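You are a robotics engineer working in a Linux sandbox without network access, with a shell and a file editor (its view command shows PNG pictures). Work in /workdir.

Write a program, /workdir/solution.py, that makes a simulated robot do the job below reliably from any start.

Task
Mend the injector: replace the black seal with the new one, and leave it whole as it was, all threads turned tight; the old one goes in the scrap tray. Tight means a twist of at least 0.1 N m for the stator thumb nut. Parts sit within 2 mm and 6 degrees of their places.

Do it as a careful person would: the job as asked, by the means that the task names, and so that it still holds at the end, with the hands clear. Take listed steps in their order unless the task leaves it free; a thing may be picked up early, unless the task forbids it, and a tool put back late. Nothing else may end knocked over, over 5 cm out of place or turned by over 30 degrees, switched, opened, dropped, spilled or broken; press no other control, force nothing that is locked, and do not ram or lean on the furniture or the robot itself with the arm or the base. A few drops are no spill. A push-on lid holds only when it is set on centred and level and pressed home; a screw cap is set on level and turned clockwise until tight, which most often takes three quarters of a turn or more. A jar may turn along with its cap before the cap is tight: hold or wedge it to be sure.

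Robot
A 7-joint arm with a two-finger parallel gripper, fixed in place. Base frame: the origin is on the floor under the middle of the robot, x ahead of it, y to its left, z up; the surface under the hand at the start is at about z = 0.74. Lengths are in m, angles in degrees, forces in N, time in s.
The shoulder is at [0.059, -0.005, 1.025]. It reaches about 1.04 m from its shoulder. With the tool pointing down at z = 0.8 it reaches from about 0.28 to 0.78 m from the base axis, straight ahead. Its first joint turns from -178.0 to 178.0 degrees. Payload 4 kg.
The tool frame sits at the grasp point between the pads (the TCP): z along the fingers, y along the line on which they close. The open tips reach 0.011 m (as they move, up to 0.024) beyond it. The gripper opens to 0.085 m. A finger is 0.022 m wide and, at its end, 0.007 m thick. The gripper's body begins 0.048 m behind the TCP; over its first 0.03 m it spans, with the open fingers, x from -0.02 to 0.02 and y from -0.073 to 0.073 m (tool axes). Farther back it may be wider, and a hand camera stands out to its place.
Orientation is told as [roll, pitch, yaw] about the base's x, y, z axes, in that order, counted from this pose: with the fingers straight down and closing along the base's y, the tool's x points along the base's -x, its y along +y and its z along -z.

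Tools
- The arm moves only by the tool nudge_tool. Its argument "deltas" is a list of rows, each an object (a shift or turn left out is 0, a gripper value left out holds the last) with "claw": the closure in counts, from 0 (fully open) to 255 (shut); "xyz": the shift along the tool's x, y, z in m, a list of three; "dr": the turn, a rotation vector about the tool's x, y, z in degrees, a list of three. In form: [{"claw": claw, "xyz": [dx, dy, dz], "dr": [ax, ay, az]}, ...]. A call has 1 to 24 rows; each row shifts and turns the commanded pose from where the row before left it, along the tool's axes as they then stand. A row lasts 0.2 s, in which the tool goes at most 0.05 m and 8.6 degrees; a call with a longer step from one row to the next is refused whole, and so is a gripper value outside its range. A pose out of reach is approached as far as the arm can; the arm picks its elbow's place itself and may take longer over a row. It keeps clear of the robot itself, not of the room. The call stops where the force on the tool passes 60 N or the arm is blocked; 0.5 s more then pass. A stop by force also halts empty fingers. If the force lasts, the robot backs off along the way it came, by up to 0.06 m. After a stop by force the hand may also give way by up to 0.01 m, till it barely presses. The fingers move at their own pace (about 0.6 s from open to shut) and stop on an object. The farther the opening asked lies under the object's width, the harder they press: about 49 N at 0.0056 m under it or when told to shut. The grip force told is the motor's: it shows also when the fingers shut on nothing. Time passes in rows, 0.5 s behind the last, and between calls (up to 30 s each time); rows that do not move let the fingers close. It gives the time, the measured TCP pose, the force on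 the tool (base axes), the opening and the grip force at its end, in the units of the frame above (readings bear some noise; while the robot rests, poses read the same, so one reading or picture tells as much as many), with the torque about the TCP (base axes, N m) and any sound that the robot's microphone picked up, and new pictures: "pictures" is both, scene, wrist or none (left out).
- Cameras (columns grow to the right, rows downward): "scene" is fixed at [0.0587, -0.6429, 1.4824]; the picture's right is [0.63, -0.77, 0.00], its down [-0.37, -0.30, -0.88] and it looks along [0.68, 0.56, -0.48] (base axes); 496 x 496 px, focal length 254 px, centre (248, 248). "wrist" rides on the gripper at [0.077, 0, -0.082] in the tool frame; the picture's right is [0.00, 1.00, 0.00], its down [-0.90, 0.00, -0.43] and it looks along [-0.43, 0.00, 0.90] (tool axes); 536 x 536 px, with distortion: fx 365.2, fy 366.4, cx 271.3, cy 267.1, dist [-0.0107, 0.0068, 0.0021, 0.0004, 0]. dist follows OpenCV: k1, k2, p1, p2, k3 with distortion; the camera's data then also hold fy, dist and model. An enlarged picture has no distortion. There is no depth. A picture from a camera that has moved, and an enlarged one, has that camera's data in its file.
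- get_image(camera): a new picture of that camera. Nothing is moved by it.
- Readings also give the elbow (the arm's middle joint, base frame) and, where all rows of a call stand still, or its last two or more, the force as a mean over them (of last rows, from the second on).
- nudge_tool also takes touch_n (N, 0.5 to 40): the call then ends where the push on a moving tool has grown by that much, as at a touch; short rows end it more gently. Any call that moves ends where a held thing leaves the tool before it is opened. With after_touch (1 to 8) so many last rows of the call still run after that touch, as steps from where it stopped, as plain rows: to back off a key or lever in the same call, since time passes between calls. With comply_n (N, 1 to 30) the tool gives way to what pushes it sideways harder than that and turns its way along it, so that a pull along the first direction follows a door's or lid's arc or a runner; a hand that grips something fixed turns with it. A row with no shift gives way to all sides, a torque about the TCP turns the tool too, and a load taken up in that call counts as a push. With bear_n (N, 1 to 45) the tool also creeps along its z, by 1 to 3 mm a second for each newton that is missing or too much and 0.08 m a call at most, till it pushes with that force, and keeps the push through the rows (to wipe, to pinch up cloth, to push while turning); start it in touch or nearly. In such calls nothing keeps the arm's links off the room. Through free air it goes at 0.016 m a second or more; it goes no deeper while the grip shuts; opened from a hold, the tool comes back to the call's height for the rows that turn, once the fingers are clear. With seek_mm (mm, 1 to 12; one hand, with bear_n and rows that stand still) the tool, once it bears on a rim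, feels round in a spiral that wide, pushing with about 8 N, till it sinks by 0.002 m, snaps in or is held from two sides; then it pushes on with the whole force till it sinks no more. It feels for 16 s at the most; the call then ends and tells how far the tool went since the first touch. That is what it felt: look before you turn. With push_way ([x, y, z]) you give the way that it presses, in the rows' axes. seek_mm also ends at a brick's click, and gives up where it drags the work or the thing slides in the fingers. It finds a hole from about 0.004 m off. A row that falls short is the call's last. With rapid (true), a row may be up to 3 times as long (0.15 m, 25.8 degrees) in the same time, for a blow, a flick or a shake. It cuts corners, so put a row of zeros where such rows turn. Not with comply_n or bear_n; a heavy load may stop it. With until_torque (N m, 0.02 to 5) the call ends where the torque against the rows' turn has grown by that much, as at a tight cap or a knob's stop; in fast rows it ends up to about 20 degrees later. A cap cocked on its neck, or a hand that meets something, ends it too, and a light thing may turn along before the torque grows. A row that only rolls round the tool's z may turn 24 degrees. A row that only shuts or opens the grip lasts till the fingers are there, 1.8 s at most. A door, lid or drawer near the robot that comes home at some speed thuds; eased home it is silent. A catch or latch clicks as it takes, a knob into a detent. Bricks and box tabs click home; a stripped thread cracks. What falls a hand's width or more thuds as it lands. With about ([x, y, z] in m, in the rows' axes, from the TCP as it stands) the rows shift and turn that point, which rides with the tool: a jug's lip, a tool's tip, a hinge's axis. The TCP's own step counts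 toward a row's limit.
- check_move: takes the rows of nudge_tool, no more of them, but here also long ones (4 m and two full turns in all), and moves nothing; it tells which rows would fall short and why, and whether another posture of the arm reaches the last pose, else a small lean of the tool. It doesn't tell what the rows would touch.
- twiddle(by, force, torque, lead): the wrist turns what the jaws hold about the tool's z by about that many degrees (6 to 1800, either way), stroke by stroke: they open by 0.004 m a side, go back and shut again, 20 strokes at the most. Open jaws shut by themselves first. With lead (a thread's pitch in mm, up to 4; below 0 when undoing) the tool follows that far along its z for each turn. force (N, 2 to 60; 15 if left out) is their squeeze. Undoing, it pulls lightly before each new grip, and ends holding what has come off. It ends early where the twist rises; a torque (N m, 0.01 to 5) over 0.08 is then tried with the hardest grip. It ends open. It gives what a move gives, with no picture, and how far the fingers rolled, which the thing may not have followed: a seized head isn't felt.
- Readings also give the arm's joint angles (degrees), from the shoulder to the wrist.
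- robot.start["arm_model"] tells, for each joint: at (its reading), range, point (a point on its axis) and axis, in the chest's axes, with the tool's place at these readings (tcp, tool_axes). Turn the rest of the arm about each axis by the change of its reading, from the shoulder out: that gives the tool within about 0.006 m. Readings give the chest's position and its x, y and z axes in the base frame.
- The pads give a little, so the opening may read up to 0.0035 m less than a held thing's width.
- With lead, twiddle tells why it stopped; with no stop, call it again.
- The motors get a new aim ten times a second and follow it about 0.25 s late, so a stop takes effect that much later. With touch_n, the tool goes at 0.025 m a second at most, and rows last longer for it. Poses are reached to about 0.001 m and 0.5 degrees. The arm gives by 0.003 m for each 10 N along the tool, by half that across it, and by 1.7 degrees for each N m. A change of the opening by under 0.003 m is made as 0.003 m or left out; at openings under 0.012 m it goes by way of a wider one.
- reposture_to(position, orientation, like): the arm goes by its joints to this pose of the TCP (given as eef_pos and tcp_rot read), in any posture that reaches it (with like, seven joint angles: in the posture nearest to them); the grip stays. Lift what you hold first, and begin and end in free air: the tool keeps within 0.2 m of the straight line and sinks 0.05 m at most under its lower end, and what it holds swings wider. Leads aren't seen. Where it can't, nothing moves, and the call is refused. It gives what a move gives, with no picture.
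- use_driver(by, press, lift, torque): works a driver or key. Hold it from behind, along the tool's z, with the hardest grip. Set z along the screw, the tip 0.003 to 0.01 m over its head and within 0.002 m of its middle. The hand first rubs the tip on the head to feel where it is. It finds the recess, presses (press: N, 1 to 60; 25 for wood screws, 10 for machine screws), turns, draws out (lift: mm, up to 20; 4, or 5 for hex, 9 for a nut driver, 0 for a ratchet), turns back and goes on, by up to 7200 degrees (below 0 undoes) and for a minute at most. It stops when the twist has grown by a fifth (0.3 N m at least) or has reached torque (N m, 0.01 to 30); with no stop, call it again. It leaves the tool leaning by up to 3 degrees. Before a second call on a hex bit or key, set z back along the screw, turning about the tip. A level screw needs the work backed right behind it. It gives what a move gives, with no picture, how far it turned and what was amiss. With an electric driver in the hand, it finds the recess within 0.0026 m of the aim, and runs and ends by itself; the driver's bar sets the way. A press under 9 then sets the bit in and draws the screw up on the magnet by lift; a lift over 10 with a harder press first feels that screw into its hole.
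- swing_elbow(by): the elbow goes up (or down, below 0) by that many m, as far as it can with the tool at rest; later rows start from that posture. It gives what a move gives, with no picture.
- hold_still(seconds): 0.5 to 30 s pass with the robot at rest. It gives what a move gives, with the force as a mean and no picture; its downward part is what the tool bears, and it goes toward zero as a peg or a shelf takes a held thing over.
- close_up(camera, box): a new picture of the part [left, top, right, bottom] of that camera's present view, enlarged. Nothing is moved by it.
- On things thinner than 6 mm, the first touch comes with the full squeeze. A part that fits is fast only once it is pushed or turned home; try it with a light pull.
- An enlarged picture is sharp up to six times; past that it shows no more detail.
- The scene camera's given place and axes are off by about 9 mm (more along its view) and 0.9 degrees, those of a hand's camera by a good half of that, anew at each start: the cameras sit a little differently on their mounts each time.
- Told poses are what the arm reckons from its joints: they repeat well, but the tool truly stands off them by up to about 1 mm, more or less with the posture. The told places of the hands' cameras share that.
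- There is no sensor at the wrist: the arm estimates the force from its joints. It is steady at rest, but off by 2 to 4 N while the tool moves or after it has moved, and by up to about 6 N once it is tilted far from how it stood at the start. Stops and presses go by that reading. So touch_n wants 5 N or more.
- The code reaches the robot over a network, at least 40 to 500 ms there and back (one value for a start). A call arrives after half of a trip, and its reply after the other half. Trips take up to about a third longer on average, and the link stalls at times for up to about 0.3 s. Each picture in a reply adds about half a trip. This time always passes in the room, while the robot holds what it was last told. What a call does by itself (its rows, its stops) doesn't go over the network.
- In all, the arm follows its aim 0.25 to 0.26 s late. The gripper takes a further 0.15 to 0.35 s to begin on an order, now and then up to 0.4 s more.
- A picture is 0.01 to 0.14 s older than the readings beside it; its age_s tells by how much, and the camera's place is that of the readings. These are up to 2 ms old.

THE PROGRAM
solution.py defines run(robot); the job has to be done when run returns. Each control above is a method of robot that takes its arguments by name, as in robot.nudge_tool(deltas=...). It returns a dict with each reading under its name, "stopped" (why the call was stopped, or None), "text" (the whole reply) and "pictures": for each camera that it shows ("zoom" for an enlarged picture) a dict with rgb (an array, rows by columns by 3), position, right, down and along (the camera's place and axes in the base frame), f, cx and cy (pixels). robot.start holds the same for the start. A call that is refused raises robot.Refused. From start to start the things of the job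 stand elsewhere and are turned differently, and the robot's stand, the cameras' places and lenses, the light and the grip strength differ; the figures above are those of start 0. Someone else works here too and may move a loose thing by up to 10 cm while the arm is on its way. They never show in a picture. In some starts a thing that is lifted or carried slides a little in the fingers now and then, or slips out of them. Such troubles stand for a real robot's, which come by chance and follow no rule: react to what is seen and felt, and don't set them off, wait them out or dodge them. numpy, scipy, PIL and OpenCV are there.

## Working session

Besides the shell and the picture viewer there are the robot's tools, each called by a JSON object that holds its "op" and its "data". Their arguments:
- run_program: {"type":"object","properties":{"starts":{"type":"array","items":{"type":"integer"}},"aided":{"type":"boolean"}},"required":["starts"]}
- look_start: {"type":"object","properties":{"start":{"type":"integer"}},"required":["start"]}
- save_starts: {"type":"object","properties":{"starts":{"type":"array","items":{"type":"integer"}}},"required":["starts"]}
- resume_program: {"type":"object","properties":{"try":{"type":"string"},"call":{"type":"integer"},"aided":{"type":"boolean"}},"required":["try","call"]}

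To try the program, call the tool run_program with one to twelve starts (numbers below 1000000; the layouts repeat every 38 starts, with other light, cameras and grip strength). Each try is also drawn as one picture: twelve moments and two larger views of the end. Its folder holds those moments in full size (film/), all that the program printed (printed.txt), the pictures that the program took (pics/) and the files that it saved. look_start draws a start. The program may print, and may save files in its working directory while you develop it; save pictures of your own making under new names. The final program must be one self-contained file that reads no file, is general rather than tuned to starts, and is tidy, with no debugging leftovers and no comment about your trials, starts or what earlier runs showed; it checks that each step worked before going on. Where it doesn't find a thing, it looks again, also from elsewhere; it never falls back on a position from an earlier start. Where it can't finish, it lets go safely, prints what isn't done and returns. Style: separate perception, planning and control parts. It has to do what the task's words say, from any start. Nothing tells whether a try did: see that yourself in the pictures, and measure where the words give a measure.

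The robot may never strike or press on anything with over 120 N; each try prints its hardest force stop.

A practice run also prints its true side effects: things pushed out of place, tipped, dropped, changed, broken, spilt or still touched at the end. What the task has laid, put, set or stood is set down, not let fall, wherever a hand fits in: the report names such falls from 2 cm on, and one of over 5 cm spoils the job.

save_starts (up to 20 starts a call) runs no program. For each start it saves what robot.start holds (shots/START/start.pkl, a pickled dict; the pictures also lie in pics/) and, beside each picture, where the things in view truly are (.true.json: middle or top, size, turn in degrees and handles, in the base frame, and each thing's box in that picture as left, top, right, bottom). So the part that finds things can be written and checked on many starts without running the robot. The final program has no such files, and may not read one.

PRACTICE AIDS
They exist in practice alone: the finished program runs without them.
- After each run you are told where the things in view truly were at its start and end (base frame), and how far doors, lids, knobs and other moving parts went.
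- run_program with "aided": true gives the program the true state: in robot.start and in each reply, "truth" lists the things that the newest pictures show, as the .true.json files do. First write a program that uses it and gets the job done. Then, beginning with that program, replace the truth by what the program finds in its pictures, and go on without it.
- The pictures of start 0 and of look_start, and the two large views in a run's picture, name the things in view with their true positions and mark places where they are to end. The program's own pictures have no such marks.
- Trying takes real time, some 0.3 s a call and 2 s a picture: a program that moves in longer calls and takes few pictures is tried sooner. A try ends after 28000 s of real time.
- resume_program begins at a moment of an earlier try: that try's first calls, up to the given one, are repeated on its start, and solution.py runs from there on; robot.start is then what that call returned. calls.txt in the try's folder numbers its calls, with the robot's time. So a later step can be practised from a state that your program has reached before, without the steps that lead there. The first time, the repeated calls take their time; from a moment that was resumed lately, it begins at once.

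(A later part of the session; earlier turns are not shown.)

{"op": "run_program", "data": {"starts": [0], "aided": true}}

```text
start 0: the program ran to its end; ended at 122 s after 62 calls; force stops 0; side effects: wj stator nut0 is still touched; picture: runs/007_start0/film.png
truly, at the start (base frame, m): valve stand middle [0.618, -0.107, 0.791], turned -52.0 degrees; stator ring middle [0.618, -0.107, 0.811], turned -52.0 degrees; stator head middle [0.618, -0.107, 0.827], turned -52.0 degrees; stator thumb nut middle [0.605, -0.091, 0.846], turned -52.0 degrees; stator thumb nut middle [0.631, -0.124, 0.846], turned -52.0 degrees; scrap top [0.534, 0.093, 0.744], turned -164.0 degrees
truly, at the end (base frame, m): valve stand middle [0.618, -0.107, 0.791], turned -52.0 degrees; stator ring middle [0.618, -0.107, 0.811], turned -52.0 degrees; stator head middle [0.618, -0.107, 0.827], turned -52.0 degrees; stator thumb nut middle [0.605, -0.091, 0.848], turned 126.0 degrees; stator thumb nut middle [0.631, -0.124, 0.846], turned -52.0 degrees; scrap top [0.534, 0.093, 0.744], turned -164.0 degrees; scrap tray middle [0.534, 0.093, 0.754], turned -164.0 degrees; valve leaflet middle [0.861, -0.275, 0.873], turned -95.0 degrees; seal board middle [0.553, 0.235, 0.747], turned -76.0 degrees
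 58.5, 71.4, 80.0, -55.4, 79.8, -112.3] None real 76.4
turn 106.8 [0.6049, -0.0914, 0.8696] [-0.1, -0.1, -29.4] F [-6.8, -1.9, 1.9] T [0.2, -0.13, 0.02] gap 0.0155 49.0 j [-40.0, 61.3, -69.9, 77.0, 57.1, 79.3, 122.0] None real 99.5
pull 107.7 [0.6049, -0.0915, 0.8696] [0.0, 0.0, -29.4] F [-5.7, -2.0, -3.0] T [0.24, -0.16, 0.04] gap 0.0155 48.5 j [-40.0, 61.4, -69.9, 76.8, 57.0, 79.4, 122.1] None real 104.2
open 109.3 [0.6062, -0.0903, 0.8696] [0.2, -0.3, -29.5] F [-1.3, -0.8, 0.0] T [0.03, -0.29, 0.08] gap 0.0237 0.1 j [-39.9, 61.2, -69.8, 77.0, 57.0, 78.9, 121.8] None real 109.3
back 114.4 [0.6059, -0.0902, 0.8694] [0.0, 0.0, 19.5] F [-0.3, -2.2, 0.7] T [0.33, -0.07, -0.03] gap 0.0237 0.0 j [23.5, 58.4, 71.2, 79.8, -55.1, 79.8, -112.8] None real 114.6
close 116.7 [0.6057, -0.0908, 0.8689] [0.0, 0.0, 19.6] F [-1.1, -3.6, 1.9] T [0.51, -0.2, -0.04] gap 0.0155 4.3 j [23.4, 58.4, 71.1, 79.9, -55.0, 79.6, -112.7] stopped in row 1: the held thing left the tool; the commanded pose is now the measured one real 121.2
row 1 steps farther than a row can; nothing moved
turn rapid 122.0 [0.605, -0.0914, 0.8692] [0.1, 0.0, -31.6] F [-3.3, -2.3, -0.3] T [0.19, 0.06, 0.15] gap 0.0155 5.3 j [-40.0, 61.4, -69.8, 76.9, 56.9, 79.3, 119.9] None real 138.4
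[{'name': 'valve stand', 'centre': [0.618, -0.107, 0.791], 'size': [0.13, 0.1, 0.103], 'yaw': -52.0, 'tilt': 0, 'foot_top_z': [0.74, 0.843]}, {'name': 'stator ring', 'centre': [0.618, -0.107, 0.811], 'size': [0.055, 0.055, 0.018], 'yaw': -52.0, 'tilt': 0, 'foot_top_z': [0.802, 0.82]}, {'name': 'stator head', 'centre': [0.618, -0.107, 0.827], 'size': [0.055, 0.055, 0.02], 'yaw': -52.0, 'tilt': 0, 'foot_top_z': [0.817, 0.838]}, {'name': 'stator thumb nut', 'centre': [0.605, -0.091, 0.848], 'size': [0.017, 0.017, 0.022], 'yaw': 126.0, 'tilt': 0, 'foot_top_z': [0.837, 0.859]}, {'name': 'stator thumb nut', 'centre': [0.631, -0.124, 0.846], 'size': [0.017, 0.017, 0.022], 'yaw': -52.0, 'tilt': 0, 'foot_top_z': [0.835, 0.857]}, {'name': 'scrap', 'top': [0.534, 0.093, 0.744], 'size': [0.104, 0.084], 'yaw': -164.0}, {'name': 'scrap tray', 'centre': [0.534, 0.093, 0.754], 'size': [0.11, 0.09, 0.028], 'yaw': -164.0, 'tilt': 0, 'foot_top_z': [0.74, 0.768]}, {'name': 'valve leaflet', 'centre': [0.861, -0.275, 0.873], 'size': [0.42, 0.193, 0.265], 'yaw': -95.0, 'tilt': 0, 'foot_top_z': [0.74, 1.005]}, {'name': 'seal board', 'centre': [0.553, 0.235, 0.747], 'size': [0.09, 0.09, 0.015], 'yaw': -76.0, 'tilt': 0, 'foot_top_z': [0.74, 0.755]}]
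```

```bash
cd /workdir; cut -c1-220 $(ls -d runs/* | tail -1)/printed.txt
```

```text
rp 10.6 [0.5503, -0.1003, 1.0497] [0.0, -0.2, -142.4] F [-0.9, -3.3, 0.8] T [0.34, -0.01, 0.19] gap 0.0851 0.1 j [-13.9, 26.9, -3.8, 70.7, 1.9, 82.5, 47.8] None real 9921.5
a 12.3 [0.6182, -0.1066, 0.9352] [-0.2, 0.1, -142.3] F [-0.3, -1.7, 0.9] T [0.26, -0.16, 0.01] gap 0.0851 0.1 j [-12.1, 40.2, -2.0, 68.6, 1.2, 71.3, 47.9] None real 9924.1
    plain [-0.   0.3  0.7] [-0.2, 0.2, -142.3] 13.2
    wait [-0.   0.5  0.8] [-0.2, 0.2, -142.3] 15.0
    dither [0.2 0.3 0.4] [-0.2, 0.1, -142.3] 17.5
    updown [0.1 0.3 0.6] [-0.2, 0.1, -142.3] 18.9
    plain [-0.5  0.6 -0.2] [-0.2, 0.2, -142.3] 19.9
    wait [-0.2  0.8  0.1] [-0.2, 0.1, -142.3] 21.6
    dither [ 0.1 -0.   0.3] [-0.2, 0.1, -142.3] 24.2
    updown [-0.4  0.4  0.4] [-0.2, 0.1, -142.3] 25.5
    plain [0.6 0.2 0.3] [-0.2, 0.1, -142.3] 26.5
    wait [ 0.5 -0.1  0.3] [-0.2, 0.2, -142.3] 28.2
    dither [0.7 0.4 0.3] [-0.2, 0.1, -142.3] 30.7
    updown [0.6 0.5 0.3] [-0.2, 0.1, -142.3] 32.0
    plain [0.1 0.6 0.5] [-0.2, 0.1, -142.3] 32.9
    wait [0.1 0.5 0.4] [-0.2, 0.1, -142.3] 34.7
    dither [0.1 0.3 0.4] [-0.2, 0.1, -142.3] 37.4
    updown [0.2 0.4 0.5] [-0.2, 0.2, -142.3] 38.7
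    plain [0.3 0.1 0.1] [-0.2, 0.1, -142.3] 39.6
    wait [0.3 0.4 0. ] [-0.2, 0.1, -142.3] 41.4
    dither [ 0.5 -0.3  0.9] [-0.2, 0.1, -142.3] 44.0
    updown [ 0.5 -0.1  0.7] [-0.2, 0.1, -142.3] 45.3
    iter [-0.6 -0.2  0.6] [0.3, 0.2, -142.3] 47.2
    iter [0.5 0.6 0.3] [0.3, 0.1, -142.3] 48.1
    iter [-0.6 -0.4 -1.1] [0.3, 0.1, -142.3] 49.1
    iter [0.4 0.6 0.4] [0.3, 0.2, -142.3] 50.0
    iter [-0.4 -0.4  0. ] [0.3, 0.1, -142.3] 50.9
    iter [-0.2  0.2  0.5] [0.3, 0.1, -142.3] 51.9
    iter [ 0.3 -0.5 -0.5] [0.3, 0.1, -142.3] 52.8
    iter [ 0.2 -0.2  0.4] [0.3, 0.2, -142.3] 53.8
    iter [ 0.2 -0.2  0.2] [0.3, 0.1, -142.3] 54.8
    iter [-0.6  0.8 -0.7] [0.3, 0.1, -142.3] 55.7
    iter [ 0.5 -0.2  0.6] [0.3, 0.2, -142.3] 56.7
    iter [-0.1  0.2 -0.6] [0.3, 0.1, -142.3] 57.6
    iter [ 0.1 -0.1  0.6] [0.3, 0.1, -142.3] 58.6
    iter [-0.1 -0.  -0.2] [0.3, 0.1, -142.3] 59.7
    iter [-0.1 -0.  -0.1] [0.3, 0.1, -142.3] 60.6
over 67.3 [0.6055, -0.092, 0.8985] [-0.2, 0.0, 19.8] F [-0.7, -1.6, 0.0] T [0.28, -0.22, -0.1] gap 0.0252 0.0 j [14.4, 45.7, 46.1, 77.4, -33.0, 70.5, -126.5] None real 9986.0
at 69.8 [0.6047, -0.0918, 0.8677] [-0.2, 0.1, 20.0] F [-2.5, -2.6, 2.1] T [0.37, -0.45, 0.18] gap 0.0252 0.1 j [14.1, 47.6, 44.8, 79.8, -34.4, 66.6, -125.1] None real 9990.6
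at 70.9 [0.606, -0.0914, 0.8684] [-0.1, -0.4, 19.6] F [-0.6, -2.3, 0.2] T [0.32, -0.25, 0.08] gap 0.0252 0.1 j [14.0, 47.5, 44.8, 79.9, -34.8, 66.3, -125.2] None real 9991.6
close 72.2 [0.6055, -0.0909, 0.8683] [0.1, -0.4, 19.5] F [0.8, -0.7, 2.0] T [0.16, 0.05, 0.05] gap 0.0159 49.2 j [13.9, 47.5, 44.7, 79.9, -34.8, 66.5, -125.2] None real 9994.2
turn 77.5 [0.605, -0.0915, 0.869] [-0.1, -0.1, -29.2] F [-6.1, -0.8, 0.0] T [0.1, -0.14, -0.16] gap 0.0155 48.8 j [-40.2, 62.1, -71.2, 76.9, 58.2, 80.2, 121.7] None real 16.0
pull 78.5 [0.6051, -0.0915, 0.869] [-0.1, 0.1, -29.1] F [-5.1, -0.7, -4.4] T [0.09, -0.16, -0.13] gap 0.0155 48.9 j [-40.1, 62.1, -71.1, 76.7, 58.1, 80.3, 121.8] None real 21.0
open 80.4 [0.6059, -0.091, 0.8686] [0.3, -0.1, -29.6] F [-0.9, -1.4, 1.9] T [0.16, -0.04, -0.11] gap 0.0237 0.0 j [-40.3, 62.1, -71.1, 76.9, 58.0, 79.7, 121.3] None real 25.6
back 85.6 [0.6061, -0.091, 0.8683] [0.0, -0.1, 19.3] F [0.3, -3.1, 1.3] T [0.39, 0.06, -0.14] gap 0.0237 0.1 j [22.1, 56.1, 66.5, 79.9, -51.6, 76.8, -114.8] None real 30.8
close 87.0 [0.606, -0.0909, 0.8677] [0.1, -0.1, 19.5] F [0.0, -2.3, 0.9] T [0.24, 0.02, -0.13] gap 0.0155 48.8 j [22.0, 56.1, 66.3, 79.8, -51.5, 76.8, -114.7] None real 34.6
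turn 92.2 [0.6052, -0.0913, 0.8685] [0.0, -0.1, -29.4] F [-5.9, -2.5, -0.2] T [0.26, 0.03, 0.19] gap 0.0155 48.8 j [-38.5, 57.9, -63.2, 77.1, 51.6, 75.3, 124.9] None real 58.4
pull 93.2 [0.6052, -0.0913, 0.8685] [0.0, -0.1, -29.1] F [-4.8, -2.0, -5.2] T [0.15, -0.13, 0.19] gap 0.0155 48.7 j [-38.5, 57.9, -63.2, 77.1, 51.6, 75.3, 125.3] None real 62.7
open 95.2 [0.6061, -0.0908, 0.8687] [0.0, -0.1, -29.6] F [0.0, -2.9, 2.2] T [0.27, -0.09, 0.23] gap 0.0237 0.1 j [-38.3, 57.9, -62.9, 76.9, 51.4, 75.2, 124.9] None real 67.4
back 100.3 [0.6058, -0.0903, 0.8702] [0.1, -0.2, 19.6] F [-2.5, -2.2, 0.8] T [0.18, -0.31, -0.03] gap 0.0237 0.0 j [23.5, 58.5, 71.6, 79.9, -55.4, 80.0, -112.4] None real 72.7
close 101.7 [0.6057, -0.0909, 0.8689] [0.1, -0.2, 19.6] F [-1.0, -2.6, 1.5] T [0.11, -0.05, 0.0] gap 0.0155 49.3 j [23.5, 58.5, 71.4, 80.0, -55.4, 79.8, -112.3] None real 76.4
turn 106.8 [0.6049, -0.0914, 0.8696] [-0.1, -0.1, -29.4] F [-6.8, -1.9, 1.9] T [0.2, -0.13, 0.02] gap 0.0155 49.0 j [-40.0, 61.3, -69.9, 77.0, 57.1, 79.3, 122.0] None real 99.5
pull 107.7 [0.6049, -0.0915, 0.8696] [0.0, 0.0, -29.4] F [-5.7, -2.0, -3.0] T [0.24, -0.16, 0.04] gap 0.0155 48.5 j [-40.0, 61.4, -69.9, 76.8, 57.0, 79.4, 122.1] None real 104.2
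open 109.3 [0.6062, -0.0903, 0.8696] [0.2, -0.3, -29.5] F [-1.3, -0.8, 0.0] T [0.03, -0.29, 0.08] gap 0.0237 0.1 j [-39.9, 61.2, -69.8, 77.0, 57.0, 78.9, 121.8] None real 109.3
back 114.4 [0.6059, -0.0902, 0.8694] [0.0, 0.0, 19.5] F [-0.3, -2.2, 0.7] T [0.33, -0.07, -0.03] gap 0.0237 0.0 j [23.5, 58.4, 71.2, 79.8, -55.1, 79.8, -112.8] None real 114.6
close 116.7 [0.6057, -0.0908, 0.8689] [0.0, 0.0, 19.6] F [-1.1, -3.6, 1.9] T [0.51, -0.2, -0.04] gap 0.0155 4.3 j [23.4, 58.4, 71.1, 79.9, -55.0, 79.6, -112.7] stopped in row 1: the held thing left the tool; the commande
row 1 steps farther than a row can; nothing moved
turn rapid 122.0 [0.605, -0.0914, 0.8692] [0.1, 0.0, -31.6] F [-3.3, -2.3, -0.3] T [0.19, 0.06, 0.15] gap 0.0155 5.3 j [-40.0, 61.4, -69.8, 76.9, 56.9, 79.3, 119.9] None real 138.4
[{'name': 'valve stand', 'centre': [0.618, -0.107, 0.791], 'size': [0.13, 0.1, 0.103], 'yaw': -52.0, 'tilt': 0, 'foot_top_z': [0.74, 0.843]}, {'name': 'stator ring', 'centre': [0.618, -0.107, 0.811], 'size': [0.055, 0.05
```

```bash
cd /workdir; cat > dev/base1.py <<'E'
import numpy as np, cv2, json, pickle, time
from scipy.spatial.transform import Rotation as Rot
TOOL_DOWN=np.diag([-1.,1.,-1.])
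MOUNT=np.array([0.077,0,-0.082])
def rmat(rpy): return Rot.from_euler('xyz',rpy,degrees=True).as_matrix()@TOOL_DOWN
def rpy(R): return Rot.from_matrix(R@TOOL_DOWN).as_euler('xyz',degrees=True)
def down(yaw,pitch=0): return rmat([0,pitch,yaw])
def wrap(a,p=360): return (a+p/2)%p-p/2
def azim(p): return np.degrees(np.arctan2(p[1],p[0]))
def claw(gap): return int(np.clip(round((0.0851-gap)/0.0851*255),0,255))
def show(tag,rep):
    print(tag,rep['t'],rep['eef_pos'],rep['tcp_rot'],'F',rep['contact_force'],'T',rep['wrist_torque'],'gap',rep['finger_gap'],rep['grasp_force'],'j',rep['joint angles'],rep['stopped'],'real %.1f'%(time.time()%10000))
class Arm:
    def __init__(s,robot):
        s.r=robot; s.last=robot.start; s.sync()
    def sync(s): s.p=s.pos(); s.R=s.rot()
    def pos(s): return np.array(s.last['eef_pos'])
    def rot(s): return rmat(s.last['tcp_rot'])
    def send(s,rows,**kw):
        for i in range(0,len(rows),24):
            part=rows[i:i+24]
            s.last=s.r.nudge_tool(deltas=part,**kw)
            if s.last['stopped']:
                s.sync(); break
            for row in part:
                s.p=s.p+s.R@np.array(row.get('xyz',[0,0,0])); s.R=s.R@Rot.from_rotvec(row.get('dr',[0,0,0]),degrees=True).as_matrix()
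        return s.last
    def go(s,p,yaw=None,pitch=0,step=0.04,gap=None,**kw):
        p=np.array(p,float); r0,p0,y0=rpy(s.R)
        if yaw is None: dy=0
        else:
            j=s.last['joint angles']; da=wrap(azim(p)-azim(s.p))
            dy=wrap(yaw-y0+j[6]-da)-j[6]+da
        n=max(1,int(np.ceil(max(np.linalg.norm(p-s.p)/step,np.linalg.norm([dy,pitch-p0,r0])/8.2))))
        rows=[]; Rc=s.R
        for i in range(1,n+1):
            Rn=rmat([r0*(1-i/n),p0+(pitch-p0)*i/n,y0+dy*i/n])
            rows.append({'xyz':(Rc.T@(p-s.p)/n).tolist(),'dr':Rot.from_matrix(Rc.T@Rn).as_rotvec(degrees=True).tolist()}); Rc=Rn
        if gap is not None: rows[0]['claw']=claw(gap)
        return s.send(rows,**kw)
    def grip(s,gap): return s.send([{'claw':claw(gap)}])
    def zoom(s,P,size):
        R=s.rot(); d=R.T@(np.array(P)-s.pos())-MOUNT
        z=d@[-0.43,0,0.903]; u=271.3+365*d[1]/z; v=267+366*(d@[-0.903,0,-0.43])/z; h=min(268,max(45,365*size/2/z))
        u=np.clip(u,h,536-h); v=np.clip(v,h,536-h)
        return s.r.close_up(camera='wrist',box=[int(u-h),int(v-h),int(u+h),int(v+h)])
def truth(rep,name): return [t for t in rep.get('truth',[]) if t['name']==name]
E
cat dev/base1.py > solution.py; cat >> solution.py <<'E'
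def run(robot):
    a=Arm(robot); show('start',robot.start)
    V=np.array(truth(robot.start,'stator head')[0]['centre']); V[2]=0.838; az=azim(V)
    def pol(r,az,z): return np.array([r*np.cos(np.radians(az)),r*np.sin(np.radians(az)),z])
    a.last=robot.reposture_to(position=pol(0.56,az-8,1.10).tolist(),orientation=[0,25,wrap(az-8+180)],like=[az-8,15,0,80,0,60,0]); a.sync(); show('rp',a.last)
    rep=robot.get_image(camera='wrist'); print(rep.keys()); print(rep['truth'])
    show('v2',a.go(pol(0.56,az+28,1.10),az+28+180,25,pictures='wrist')); print(a.last['truth'])
    S=truth(a.last,'new seal')
    show('v3',a.go(pol(0.56,az,1.10),az+180,25))
    for dj,off,h in ((0,0.05,0.13),(85,0.04,0.07),(0,0.02,0.05),(-85,0.04,0.07)):
        yaw=az+180+dj; R=down(yaw)
        show('c',a.go(V+[0,0,h]-R[:,0]*off,yaw)); z=a.zoom(V+[0,0,0.008],0.09)
    print(z['truth'])
    if not S: return
    S=np.array(S[0]['centre']); yaw=azim(S)+180; R=down(yaw)
    a.go(a.p+[0,0,0.04])
    show('s',a.go(S+[0,0,0.16]-R[:,0]*0.03,yaw,pictures='wrist')); print(a.last['truth'])
    S=np.array(truth(a.last,'new seal')[0]['centre'])
    show('s',a.go(S+[0,0,0.06]-R[:,0]*0.03,yaw,gap=0.04)); z=a.zoom(S,0.06); print(z['truth'])
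    S=np.array(truth(z,'new seal')[0]['centre'])
    a.go(S+[0,0,0.04])
    show('touch',a.go(S+[0,0,0.01],touch_n=6,step=0.003))
    show('up',a.go(a.p+[0,0,0.003]))
    show('grip',a.grip(0)); a.zoom(S,0.05)
    show('lift',a.go(a.p+[0,0,0.04],step=0.01)); z=a.zoom(a.p-[0,0,0.018],0.05); print(truth(z,'new seal'))
    P=a.p.copy()
    show('carry',a.go(pol(0.55,azim(S)-15,0.88),yaw+40)); z=a.zoom(a.p-[0,0,0.018],0.05); print(truth(z,'new seal'))
    show('carry',a.go(P,yaw)); z=a.zoom(a.p-[0,0,0.018],0.05); print(truth(z,'new seal'))
    show('touch',a.go(P-[0,0,0.05],touch_n=6,step=0.003))
    show('open',a.grip(0.04)); a.go(a.p+[0,0,0.05])
E
```

```text
(no output)
```

{"op": "run_program", "data": {"starts": [1,7,14,36], "aided": true}}

```text
start 1: the program ran to its end; ended at 45 s after 30 calls; force stops 0; side effects: none; picture: runs/008_start1/film.png
truly, at the start (base frame, m): valve stand middle [0.194, 0.611, 0.791], turned -46.0 degrees; new seal middle [-0.155, 0.527, 0.759], turned 12.0 degrees; stator ring middle [0.194, 0.611, 0.811], turned -46.0 degrees; stator head middle [0.194, 0.611, 0.827], turned -46.0 degrees; stator thumb nut middle [0.179, 0.626, 0.846], turned -46.0 degrees; stator thumb nut middle [0.209, 0.596, 0.846], turned -46.0 degrees; scrap top [-0.005, 0.557, 0.744], turned 118.0 degrees
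truly, at the end (base frame, m): valve stand middle [0.194, 0.611, 0.791], turned -46.0 degrees; new seal middle [-0.155, 0.528, 0.76], turned 12.0 degrees; stator ring middle [0.194, 0.611, 0.811], turned -46.0 degrees; stator head middle [0.194, 0.611, 0.827], turned -46.0 degrees; stator thumb nut middle [0.179, 0.626, 0.846], turned -46.0 degrees; stator thumb nut middle [0.209, 0.596, 0.846], turned -46.0 degrees; scrap top [-0.005, 0.557, 0.744], turned 118.0 degrees; seal board middle [-0.155, 0.528, 0.747], turned 12.0 degrees; scrap tray middle [-0.005, 0.557, 0.754], turned 118.0 degrees
0.835, 0.857]}, {'name': 'stator thumb nut', 'centre': [0.209, 0.596, 0.846], 'size': [0.017, 0.017, 0.022], 'yaw': -46.0, 'tilt': 0, 'foot_top_z': [0.835, 0.857]}, {'name': 'scrap', 'top': [-0.005, 0.557, 0.744], 'size': [0.104, 0.084], 'yaw': 118.0}, {'name': 'seal board', 'centre': [-0.155, 0.527, 0.747], 'size': [0.09, 0.09, 0.015], 'yaw': 12.0, 'tilt': 0, 'foot_top_z': [0.74, 0.755]}, {'name': 'scrap tray', 'centre': [-0.005, 0.557, 0.754], 'size': [0.11, 0.09, 0.028], 'yaw': 118.0, 'tilt': 0, 'foot_top_z': [0.74, 0.768]}]
touch 31.8 [-0.155, 0.5286, 0.7706] [0.0, 0.3, -74.0] F [0.2, -1.1, 4.4] T [0.09, 0.04, 0.0] gap 0.0405 0.1 j [100.3, 54.4, -22.2, 78.2, 23.2, 51.6, -22.5] None real 406.1
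up 32.6 [-0.1551, 0.5282, 0.7714] [0.0, 0.2, -74.0] F [0.4, -0.2, 0.8] T [0.19, 0.08, -0.06] gap 0.0405 0.2 j [100.3, 54.2, -22.2, 78.2, 23.1, 51.8, -22.5] None real 408.0
grip 33.7 [-0.1552, 0.5285, 0.772] [0.0, 0.3, -74.0] F [-0.5, 0.3, 1.7] T [0.1, -0.04, -0.22] gap 0.0253 48.8 j [100.3, 54.2, -22.3, 78.2, 23.1, 51.8, -22.5] None real 409.7
lift 35.4 [-0.155, 0.528, 0.8124] [0.0, 0.3, -74.0] F [-0.8, 0.5, -0.7] T [-0.05, -0.19, 0.07] gap 0.0253 48.5 j [99.8, 50.8, -23.4, 76.9, 21.8, 56.4, -21.5] None real 413.8
[{'name': 'new seal', 'centre': [-0.155, 0.528, 0.8], 'size': [0.025, 0.025, 0.009], 'yaw': 12.0, 'tilt': 3, 'foot_top_z': [0.795, 0.805]}]
carry 37.3 [-0.0135, 0.5507, 0.8804] [0.1, 0.0, -33.7] F [-0.4, -0.2, -0.8] T [0.15, -0.1, 0.09] gap 0.0253 48.6 j [78.9, 46.8, -36.0, 76.1, 28.1, 65.8, 28.6] None real 418.1
[{'name': 'new seal', 'centre': [-0.013, 0.55, 0.868], 'size': [0.025, 0.025, 0.009], 'yaw': 52.0, 'tilt': 3, 'foot_top_z': [0.862, 0.873]}]
carry 39.1 [-0.1554, 0.5283, 0.8113] [-0.1, 0.1, -73.8] F [0.4, -0.9, -0.4] T [0.22, 0.06, -0.12] gap 0.0253 48.4 j [99.9, 51.0, -23.2, 76.7, 21.5, 56.5, -21.0] None real 423.0
[{'name': 'new seal', 'centre': [-0.155, 0.527, 0.799], 'size': [0.025, 0.025, 0.009], 'yaw': 12.0, 'tilt': 3, 'foot_top_z': [0.794, 0.804]}]
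touch 43.1 [-0.1548, 0.5282, 0.7722] [0.0, 0.1, -73.8] F [-0.9, -0.8, 1.1] T [0.05, -0.18, -0.03] gap 0.0253 48.7 j [100.5, 54.2, -21.9, 78.1, 22.6, 52.0, -21.9] stopped in row 17: the force on the tool changed by as much as was asked; the commanded pose now lies on the row's line, as far along as the tool got real 430.9
open 44.3 [-0.1548, 0.5281, 0.7721] [0.0, 0.1, -73.8] F [-1.2, -0.4, 0.1] T [0.08, -0.19, -0.04] gap 0.0405 0.0 j [100.5, 54.2, -21.9, 78.1, 22.7, 52.0, -21.9] None real 433.1

start 7: the program ran to its end; ended at 61 s after 30 calls; force stops 0; side effects: none; picture: runs/008_start7/film.png
truly, at the start (base frame, m): valve stand middle [0.607, 0.356, 0.791], turned -29.0 degrees; new seal middle [0.361, 0.495, 0.759], turned -43.0 degrees; stator ring middle [0.607, 0.356, 0.811], turned -29.0 degrees; stator head middle [0.607, 0.356, 0.827], turned -29.0 degrees; stator thumb nut middle [0.589, 0.366, 0.846], turned -29.0 degrees; stator thumb nut middle [0.625, 0.345, 0.846], turned -29.0 degrees; scrap top [0.423, 0.384, 0.744], turned 61.0 degrees; seal board middle [0.361, 0.495, 0.747], turned -43.0 degrees; scrap tray middle [0.423, 0.384, 0.754], turned 61.0 degrees
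truly, at the end (base frame, m): valve stand middle [0.607, 0.356, 0.791], turned -29.0 degrees; new seal middle [0.362, 0.495, 0.759], turned -44.0 degrees; stator ring middle [0.607, 0.356, 0.811], turned -29.0 degrees; stator head middle [0.607, 0.356, 0.827], turned -29.0 degrees; stator thumb nut middle [0.589, 0.366, 0.846], turned -29.0 degrees; stator thumb nut middle [0.625, 0.345, 0.846], turned -29.0 degrees; scrap top [0.423, 0.384, 0.744], turned 61.0 degrees; seal board middle [0.361, 0.495, 0.747], turned -43.0 degrees; scrap tray middle [0.423, 0.384, 0.754], turned 61.0 degrees
 0, 'foot_top_z': [0.835, 0.857]}, {'name': 'stator thumb nut', 'centre': [0.625, 0.345, 0.846], 'size': [0.017, 0.017, 0.022], 'yaw': -29.0, 'tilt': 0, 'foot_top_z': [0.835, 0.857]}, {'name': 'scrap', 'top': [0.423, 0.384, 0.744], 'size': [0.104, 0.084], 'yaw': 61.0}, {'name': 'seal board', 'centre': [0.361, 0.495, 0.747], 'size': [0.09, 0.09, 0.015], 'yaw': -43.0, 'tilt': 0, 'foot_top_z': [0.74, 0.755]}, {'name': 'scrap tray', 'centre': [0.423, 0.384, 0.754], 'size': [0.11, 0.09, 0.028], 'yaw': 61.0, 'tilt': 0, 'foot_top_z': [0.74, 0.768]}]
touch 42.1 [0.3616, 0.4955, 0.7699] [0.0, 0.0, -126.2] F [-1.7, -1.8, 5.1] T [0.13, -0.01, 0.04] gap 0.0404 0.2 j [53.9, 53.6, -8.9, 75.9, 9.2, 51.2, -11.2] None real 415.0
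up 43.2 [0.3614, 0.4951, 0.7708] [0.0, 0.0, -126.2] F [-1.0, -0.6, 0.9] T [0.12, -0.12, -0.01] gap 0.0404 0.1 j [53.9, 53.5, -8.9, 75.9, 9.2, 51.3, -11.2] None real 417.6
grip 44.7 [0.3619, 0.4955, 0.7717] [0.0, 0.1, -126.2] F [-1.0, -1.6, 3.2] T [0.19, -0.08, 0.0] gap 0.0248 35.9 j [53.9, 53.4, -8.9, 75.8, 9.2, 51.4, -11.2] None real 419.7
lift 47.3 [0.3621, 0.495, 0.8108] [0.0, 0.1, -126.2] F [-0.8, -0.4, 0.6] T [0.06, -0.14, 0.01] gap 0.0248 36.3 j [53.6, 50.1, -9.4, 74.6, 8.7, 55.9, -10.8] None real 425.5
[{'name': 'new seal', 'centre': [0.362, 0.495, 0.799], 'size': [0.025, 0.025, 0.009], 'yaw': -44.0, 'tilt': 2, 'foot_top_z': [0.794, 0.804]}]
carry 49.8 [0.4285, 0.3451, 0.8789] [0.0, -0.1, -86.1] F [-1.0, 0.1, 1.1] T [0.04, 0.07, 0.02] gap 0.0248 36.5 j [29.5, 38.0, -22.2, 88.1, 16.1, 57.1, 37.6] None real 431.3
[{'name': 'new seal', 'centre': [0.428, 0.345, 0.867], 'size': [0.025, 0.025, 0.009], 'yaw': -4.0, 'tilt': 2, 'foot_top_z': [0.862, 0.872]}]
carry 52.2 [0.3617, 0.4948, 0.8101] [0.2, -0.3, -126.3] F [-1.1, -0.8, 0.2] T [0.1, -0.15, 0.0] gap 0.0248 35.6 j [53.8, 50.4, -9.3, 74.2, 8.9, 56.5, -11.1] None real 437.1
[{'name': 'new seal', 'centre': [0.361, 0.495, 0.799], 'size': [0.025, 0.025, 0.009], 'yaw': -44.0, 'tilt': 2, 'foot_top_z': [0.794, 0.804]}]
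touch 57.1 [0.3623, 0.4953, 0.7715] [0.1, -0.2, -126.1] F [-0.6, -1.8, 2.4] T [0.17, -0.04, 0.1] gap 0.0248 36.0 j [53.8, 53.6, -9.0, 75.5, 9.3, 51.9, -11.1] stopped in row 16: the force on the tool changed by as much as was asked; the commanded pose now lies on the row's line, as far along as the tool got real 446.8
open 58.6 [0.3623, 0.4953, 0.7715] [0.1, -0.2, -126.1] F [-0.4, -1.2, 1.5] T [0.15, -0.04, 0.07] gap 0.0404 0.0 j [53.9, 53.6, -9.0, 75.5, 9.3, 51.9, -11.1] None real 449.1

start 14: the program ran to its end; ended at 51 s after 30 calls; force stops 0; side effects: none; picture: runs/008_start14/film.png
truly, at the start (base frame, m): valve stand middle [0.599, -0.344, 0.791], turned -146.0 degrees; new seal middle [0.517, 0.069, 0.759], turned -80.0 degrees; stator ring middle [0.599, -0.344, 0.811], turned -146.0 degrees; stator head middle [0.599, -0.344, 0.827], turned -146.0 degrees; stator thumb nut middle [0.617, -0.332, 0.846], turned -146.0 degrees; stator thumb nut middle [0.582, -0.356, 0.846], turned -146.0 degrees; scrap top [0.501, -0.1, 0.744], turned -99.0 degrees; scrap tray middle [0.501, -0.1, 0.754], turned -99.0 degrees; seal board middle [0.517, 0.069, 0.747], turned -80.0 degrees
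truly, at the end (base frame, m): valve stand middle [0.599, -0.344, 0.791], turned -146.0 degrees; new seal middle [0.516, 0.07, 0.759], turned -80.0 degrees; stator ring middle [0.599, -0.344, 0.811], turned -146.0 degrees; stator head middle [0.599, -0.344, 0.827], turned -146.0 degrees; scrap top [0.501, -0.1, 0.744], turned -99.0 degrees; seal board middle [0.517, 0.069, 0.747], turned -80.0 degrees; scrap tray middle [0.501, -0.1, 0.754], turned -99.0 degrees
0.817, 0.838]}, {'name': 'scrap', 'top': [0.501, -0.1, 0.744], 'size': [0.104, 0.084], 'yaw': -99.0}, {'name': 'seal board', 'centre': [0.517, 0.069, 0.747], 'size': [0.09, 0.09, 0.015], 'yaw': -80.0, 'tilt': 0, 'foot_top_z': [0.74, 0.755]}, {'name': 'scrap tray', 'centre': [0.501, -0.1, 0.754], 'size': [0.11, 0.09, 0.028], 'yaw': -99.0, 'tilt': 0, 'foot_top_z': [0.74, 0.768]}]
touch 37.4 [0.5123, 0.0692, 0.7703] [0.2, -0.3, -172.1] F [0.8, -1.6, 0.5] T [0.17, 0.06, -0.06] gap 0.0403 0.1 j [-0.4, 43.0, -13.7, 103.1, 16.1, 36.2, -15.1] stopped in row 11: the force on the tool changed by as much as was asked; the commanded pose now lies on the row's line, as far along as the tool got real 412.8
up 38.2 [0.5131, 0.0688, 0.7727] [0.0, 0.1, -172.2] F [0.6, -0.2, -0.2] T [0.03, -0.04, -0.14] gap 0.0403 0.1 j [-0.7, 42.5, -13.8, 103.4, 16.0, 35.8, -14.9] None real 414.7
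grip 39.4 [0.5137, 0.0693, 0.7732] [0.0, 0.1, -172.2] F [0.5, 0.1, 1.0] T [-0.14, 0.04, 0.01] gap 0.0249 41.9 j [-0.6, 42.6, -13.8, 103.2, 16.0, 36.0, -14.9] None real 416.5
lift 41.4 [0.5127, 0.0695, 0.8135] [0.0, 0.1, -172.2] F [1.5, 0.1, -1.7] T [-0.1, 0.15, -0.06] gap 0.0249 41.6 j [-1.7, 38.2, -15.4, 102.0, 14.3, 41.7, -13.5] None real 420.9
[{'name': 'new seal', 'centre': [0.515, 0.07, 0.8], 'size': [0.025, 0.025, 0.009], 'yaw': -80.0, 'tilt': 1, 'foot_top_z': [0.795, 0.805]}]
carry 43.2 [0.5456, -0.0714, 0.8799] [0.0, 0.0, -132.5] F [0.7, 1.7, 0.1] T [-0.2, 0.17, -0.13] gap 0.0249 42.1 j [-26.1, 37.6, -28.5, 90.9, 20.4, 56.7, 38.9] None real 425.2
[{'name': 'new seal', 'centre': [0.548, -0.069, 0.866], 'size': [0.025, 0.025, 0.009], 'yaw': -40.0, 'tilt': 1, 'foot_top_z': [0.862, 0.871]}]
carry 45.0 [0.513, 0.0688, 0.8127] [-0.1, -0.2, -172.6] F [-0.7, 0.3, 0.0] T [-0.03, -0.15, -0.11] gap 0.0249 41.2 j [-1.2, 38.3, -14.5, 101.7, 13.3, 41.9, -12.9] None real 429.4
[{'name': 'new seal', 'centre': [0.515, 0.07, 0.8], 'size': [0.025, 0.025, 0.009], 'yaw': -80.0, 'tilt': 2, 'foot_top_z': [0.795, 0.804]}]
touch 49.0 [0.5131, 0.0693, 0.7732] [-0.2, -0.2, -172.5] F [1.7, -0.1, 0.4] T [-0.06, 0.2, -0.14] gap 0.0249 41.8 j [-0.8, 42.7, -14.0, 103.1, 15.8, 36.3, -14.9] stopped in row 16: the force on the tool changed by as much as was asked; the commanded pose now lies on the row's line, as far along as the tool got real 437.3
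open 50.2 [0.5132, 0.0692, 0.7732] [-0.2, -0.2, -172.5] F [2.0, 0.0, -0.2] T [-0.07, 0.19, -0.13] gap 0.0403 0.0 j [-0.8, 42.7, -14.0, 103.1, 15.8, 36.3, -14.9] None real 439.6

start 36: the program ran to its end; ended at 53 s after 30 calls; force stops 0; side effects: none; picture: runs/008_start36/film.png
truly, at the start (base frame, m): valve stand middle [0.71, 0.267, 0.791], turned -2.0 degrees; new seal middle [0.416, 0.423, 0.759], turned -47.0 degrees; stator ring middle [0.71, 0.267, 0.811], turned -2.0 degrees; stator head middle [0.71, 0.267, 0.827], turned -2.0 degrees; stator thumb nut middle [0.689, 0.268, 0.846], turned -2.0 degrees; stator thumb nut middle [0.731, 0.266, 0.846], turned -2.0 degrees; scrap top [0.538, 0.334, 0.744], turned 115.0 degrees; seal board middle [0.416, 0.423, 0.747], turned -47.0 degrees; scrap tray middle [0.538, 0.334, 0.754], turned 115.0 degrees
truly, at the end (base frame, m): valve stand middle [0.71, 0.267, 0.791], turned -2.0 degrees; new seal middle [0.417, 0.422, 0.759], turned -53.0 degrees; stator ring middle [0.71, 0.267, 0.811], turned -2.0 degrees; stator head middle [0.71, 0.267, 0.827], turned -2.0 degrees; scrap top [0.538, 0.334, 0.744], turned 115.0 degrees; seal board middle [0.416, 0.423, 0.747], turned -47.0 degrees; scrap tray middle [0.538, 0.334, 0.754], turned 115.0 degrees
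2.0, 'tilt': 0, 'foot_top_z': [0.802, 0.82]}, {'name': 'stator head', 'centre': [0.71, 0.267, 0.827], 'size': [0.055, 0.055, 0.02], 'yaw': -2.0, 'tilt': 0, 'foot_top_z': [0.817, 0.838]}, {'name': 'scrap', 'top': [0.538, 0.334, 0.744], 'size': [0.104, 0.084], 'yaw': 115.0}, {'name': 'seal board', 'centre': [0.416, 0.423, 0.747], 'size': [0.09, 0.09, 0.015], 'yaw': -47.0, 'tilt': 0, 'foot_top_z': [0.74, 0.755]}, {'name': 'scrap tray', 'centre': [0.538, 0.334, 0.754], 'size': [0.11, 0.09, 0.028], 'yaw': 115.0, 'tilt': 0, 'foot_top_z': [0.74, 0.768]}]
touch 37.4 [0.416, 0.4234, 0.77] [0.0, 0.2, -134.4] F [1.1, 0.0, 2.1] T [0.06, 0.09, -0.06] gap 0.0396 0.2 j [27.3, 58.9, -43.6, 81.9, 44.8, 57.1, -36.1] None real 411.6
up 38.3 [0.4158, 0.423, 0.772] [0.0, 0.2, -134.4] F [0.9, -1.3, 0.2] T [0.29, 0.3, -0.17] gap 0.0396 0.1 j [27.2, 58.7, -43.7, 81.9, 44.6, 57.3, -36.0] None real 413.8
grip 39.6 [0.4159, 0.4231, 0.7721] [0.0, 0.2, -134.4] F [1.1, -1.2, 0.3] T [0.26, 0.31, -0.19] gap 0.0248 40.9 j [27.2, 58.7, -43.7, 81.9, 44.6, 57.3, -36.0] None real 415.5
lift 41.7 [0.4158, 0.4228, 0.8127] [0.0, 0.2, -134.4] F [0.0, -1.5, -1.0] T [0.32, -0.12, -0.2] gap 0.0248 40.6 j [26.6, 55.2, -45.3, 80.6, 41.8, 61.4, -34.0] None real 420.3
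[{'name': 'new seal', 'centre': [0.416, 0.423, 0.801], 'size': [0.025, 0.025, 0.009], 'yaw': -48.0, 'tilt': 0, 'foot_top_z': [0.796, 0.805]}]
carry 43.7 [0.474, 0.2783, 0.8803] [-0.1, 0.1, -94.5] F [1.8, -0.6, 0.8] T [-0.04, 0.33, -0.05] gap 0.0248 40.9 j [1.2, 50.3, -60.9, 88.6, 45.9, 68.9, 15.1] None real 424.7
[{'name': 'new seal', 'centre': [0.474, 0.278, 0.868], 'size': [0.025, 0.025, 0.009], 'yaw': -8.0, 'tilt': 0, 'foot_top_z': [0.864, 0.873]}]
carry 45.7 [0.416, 0.4225, 0.811] [0.3, 0.0, -134.5] F [0.9, -1.6, 1.5] T [0.28, 0.06, -0.06] gap 0.0245 40.7 j [26.9, 55.5, -45.2, 80.5, 42.1, 61.6, -34.4] None real 429.2
[{'name': 'new seal', 'centre': [0.416, 0.422, 0.8], 'size': [0.025, 0.025, 0.009], 'yaw': -52.0, 'tilt': 0, 'foot_top_z': [0.796, 0.805]}]
touch 50.0 [0.4163, 0.4227, 0.7715] [0.2, 0.1, -134.3] F [0.7, -1.1, 2.3] T [0.06, 0.03, 0.05] gap 0.0245 40.9 j [27.8, 58.4, -42.7, 81.8, 43.8, 57.0, -35.5] stopped in row 17: the force on the tool changed by as much as was asked; the commanded pose now lies on the row's line, as far along as the tool got real 438.2
open 51.3 [0.4163, 0.4227, 0.7715] [0.2, 0.1, -134.3] F [0.7, -0.7, 1.4] T [0.08, 0.0, 0.05] gap 0.0403 0.0 j [27.8, 58.4, -42.7, 81.9, 43.8, 57.0, -35.5] None real 440.8
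```

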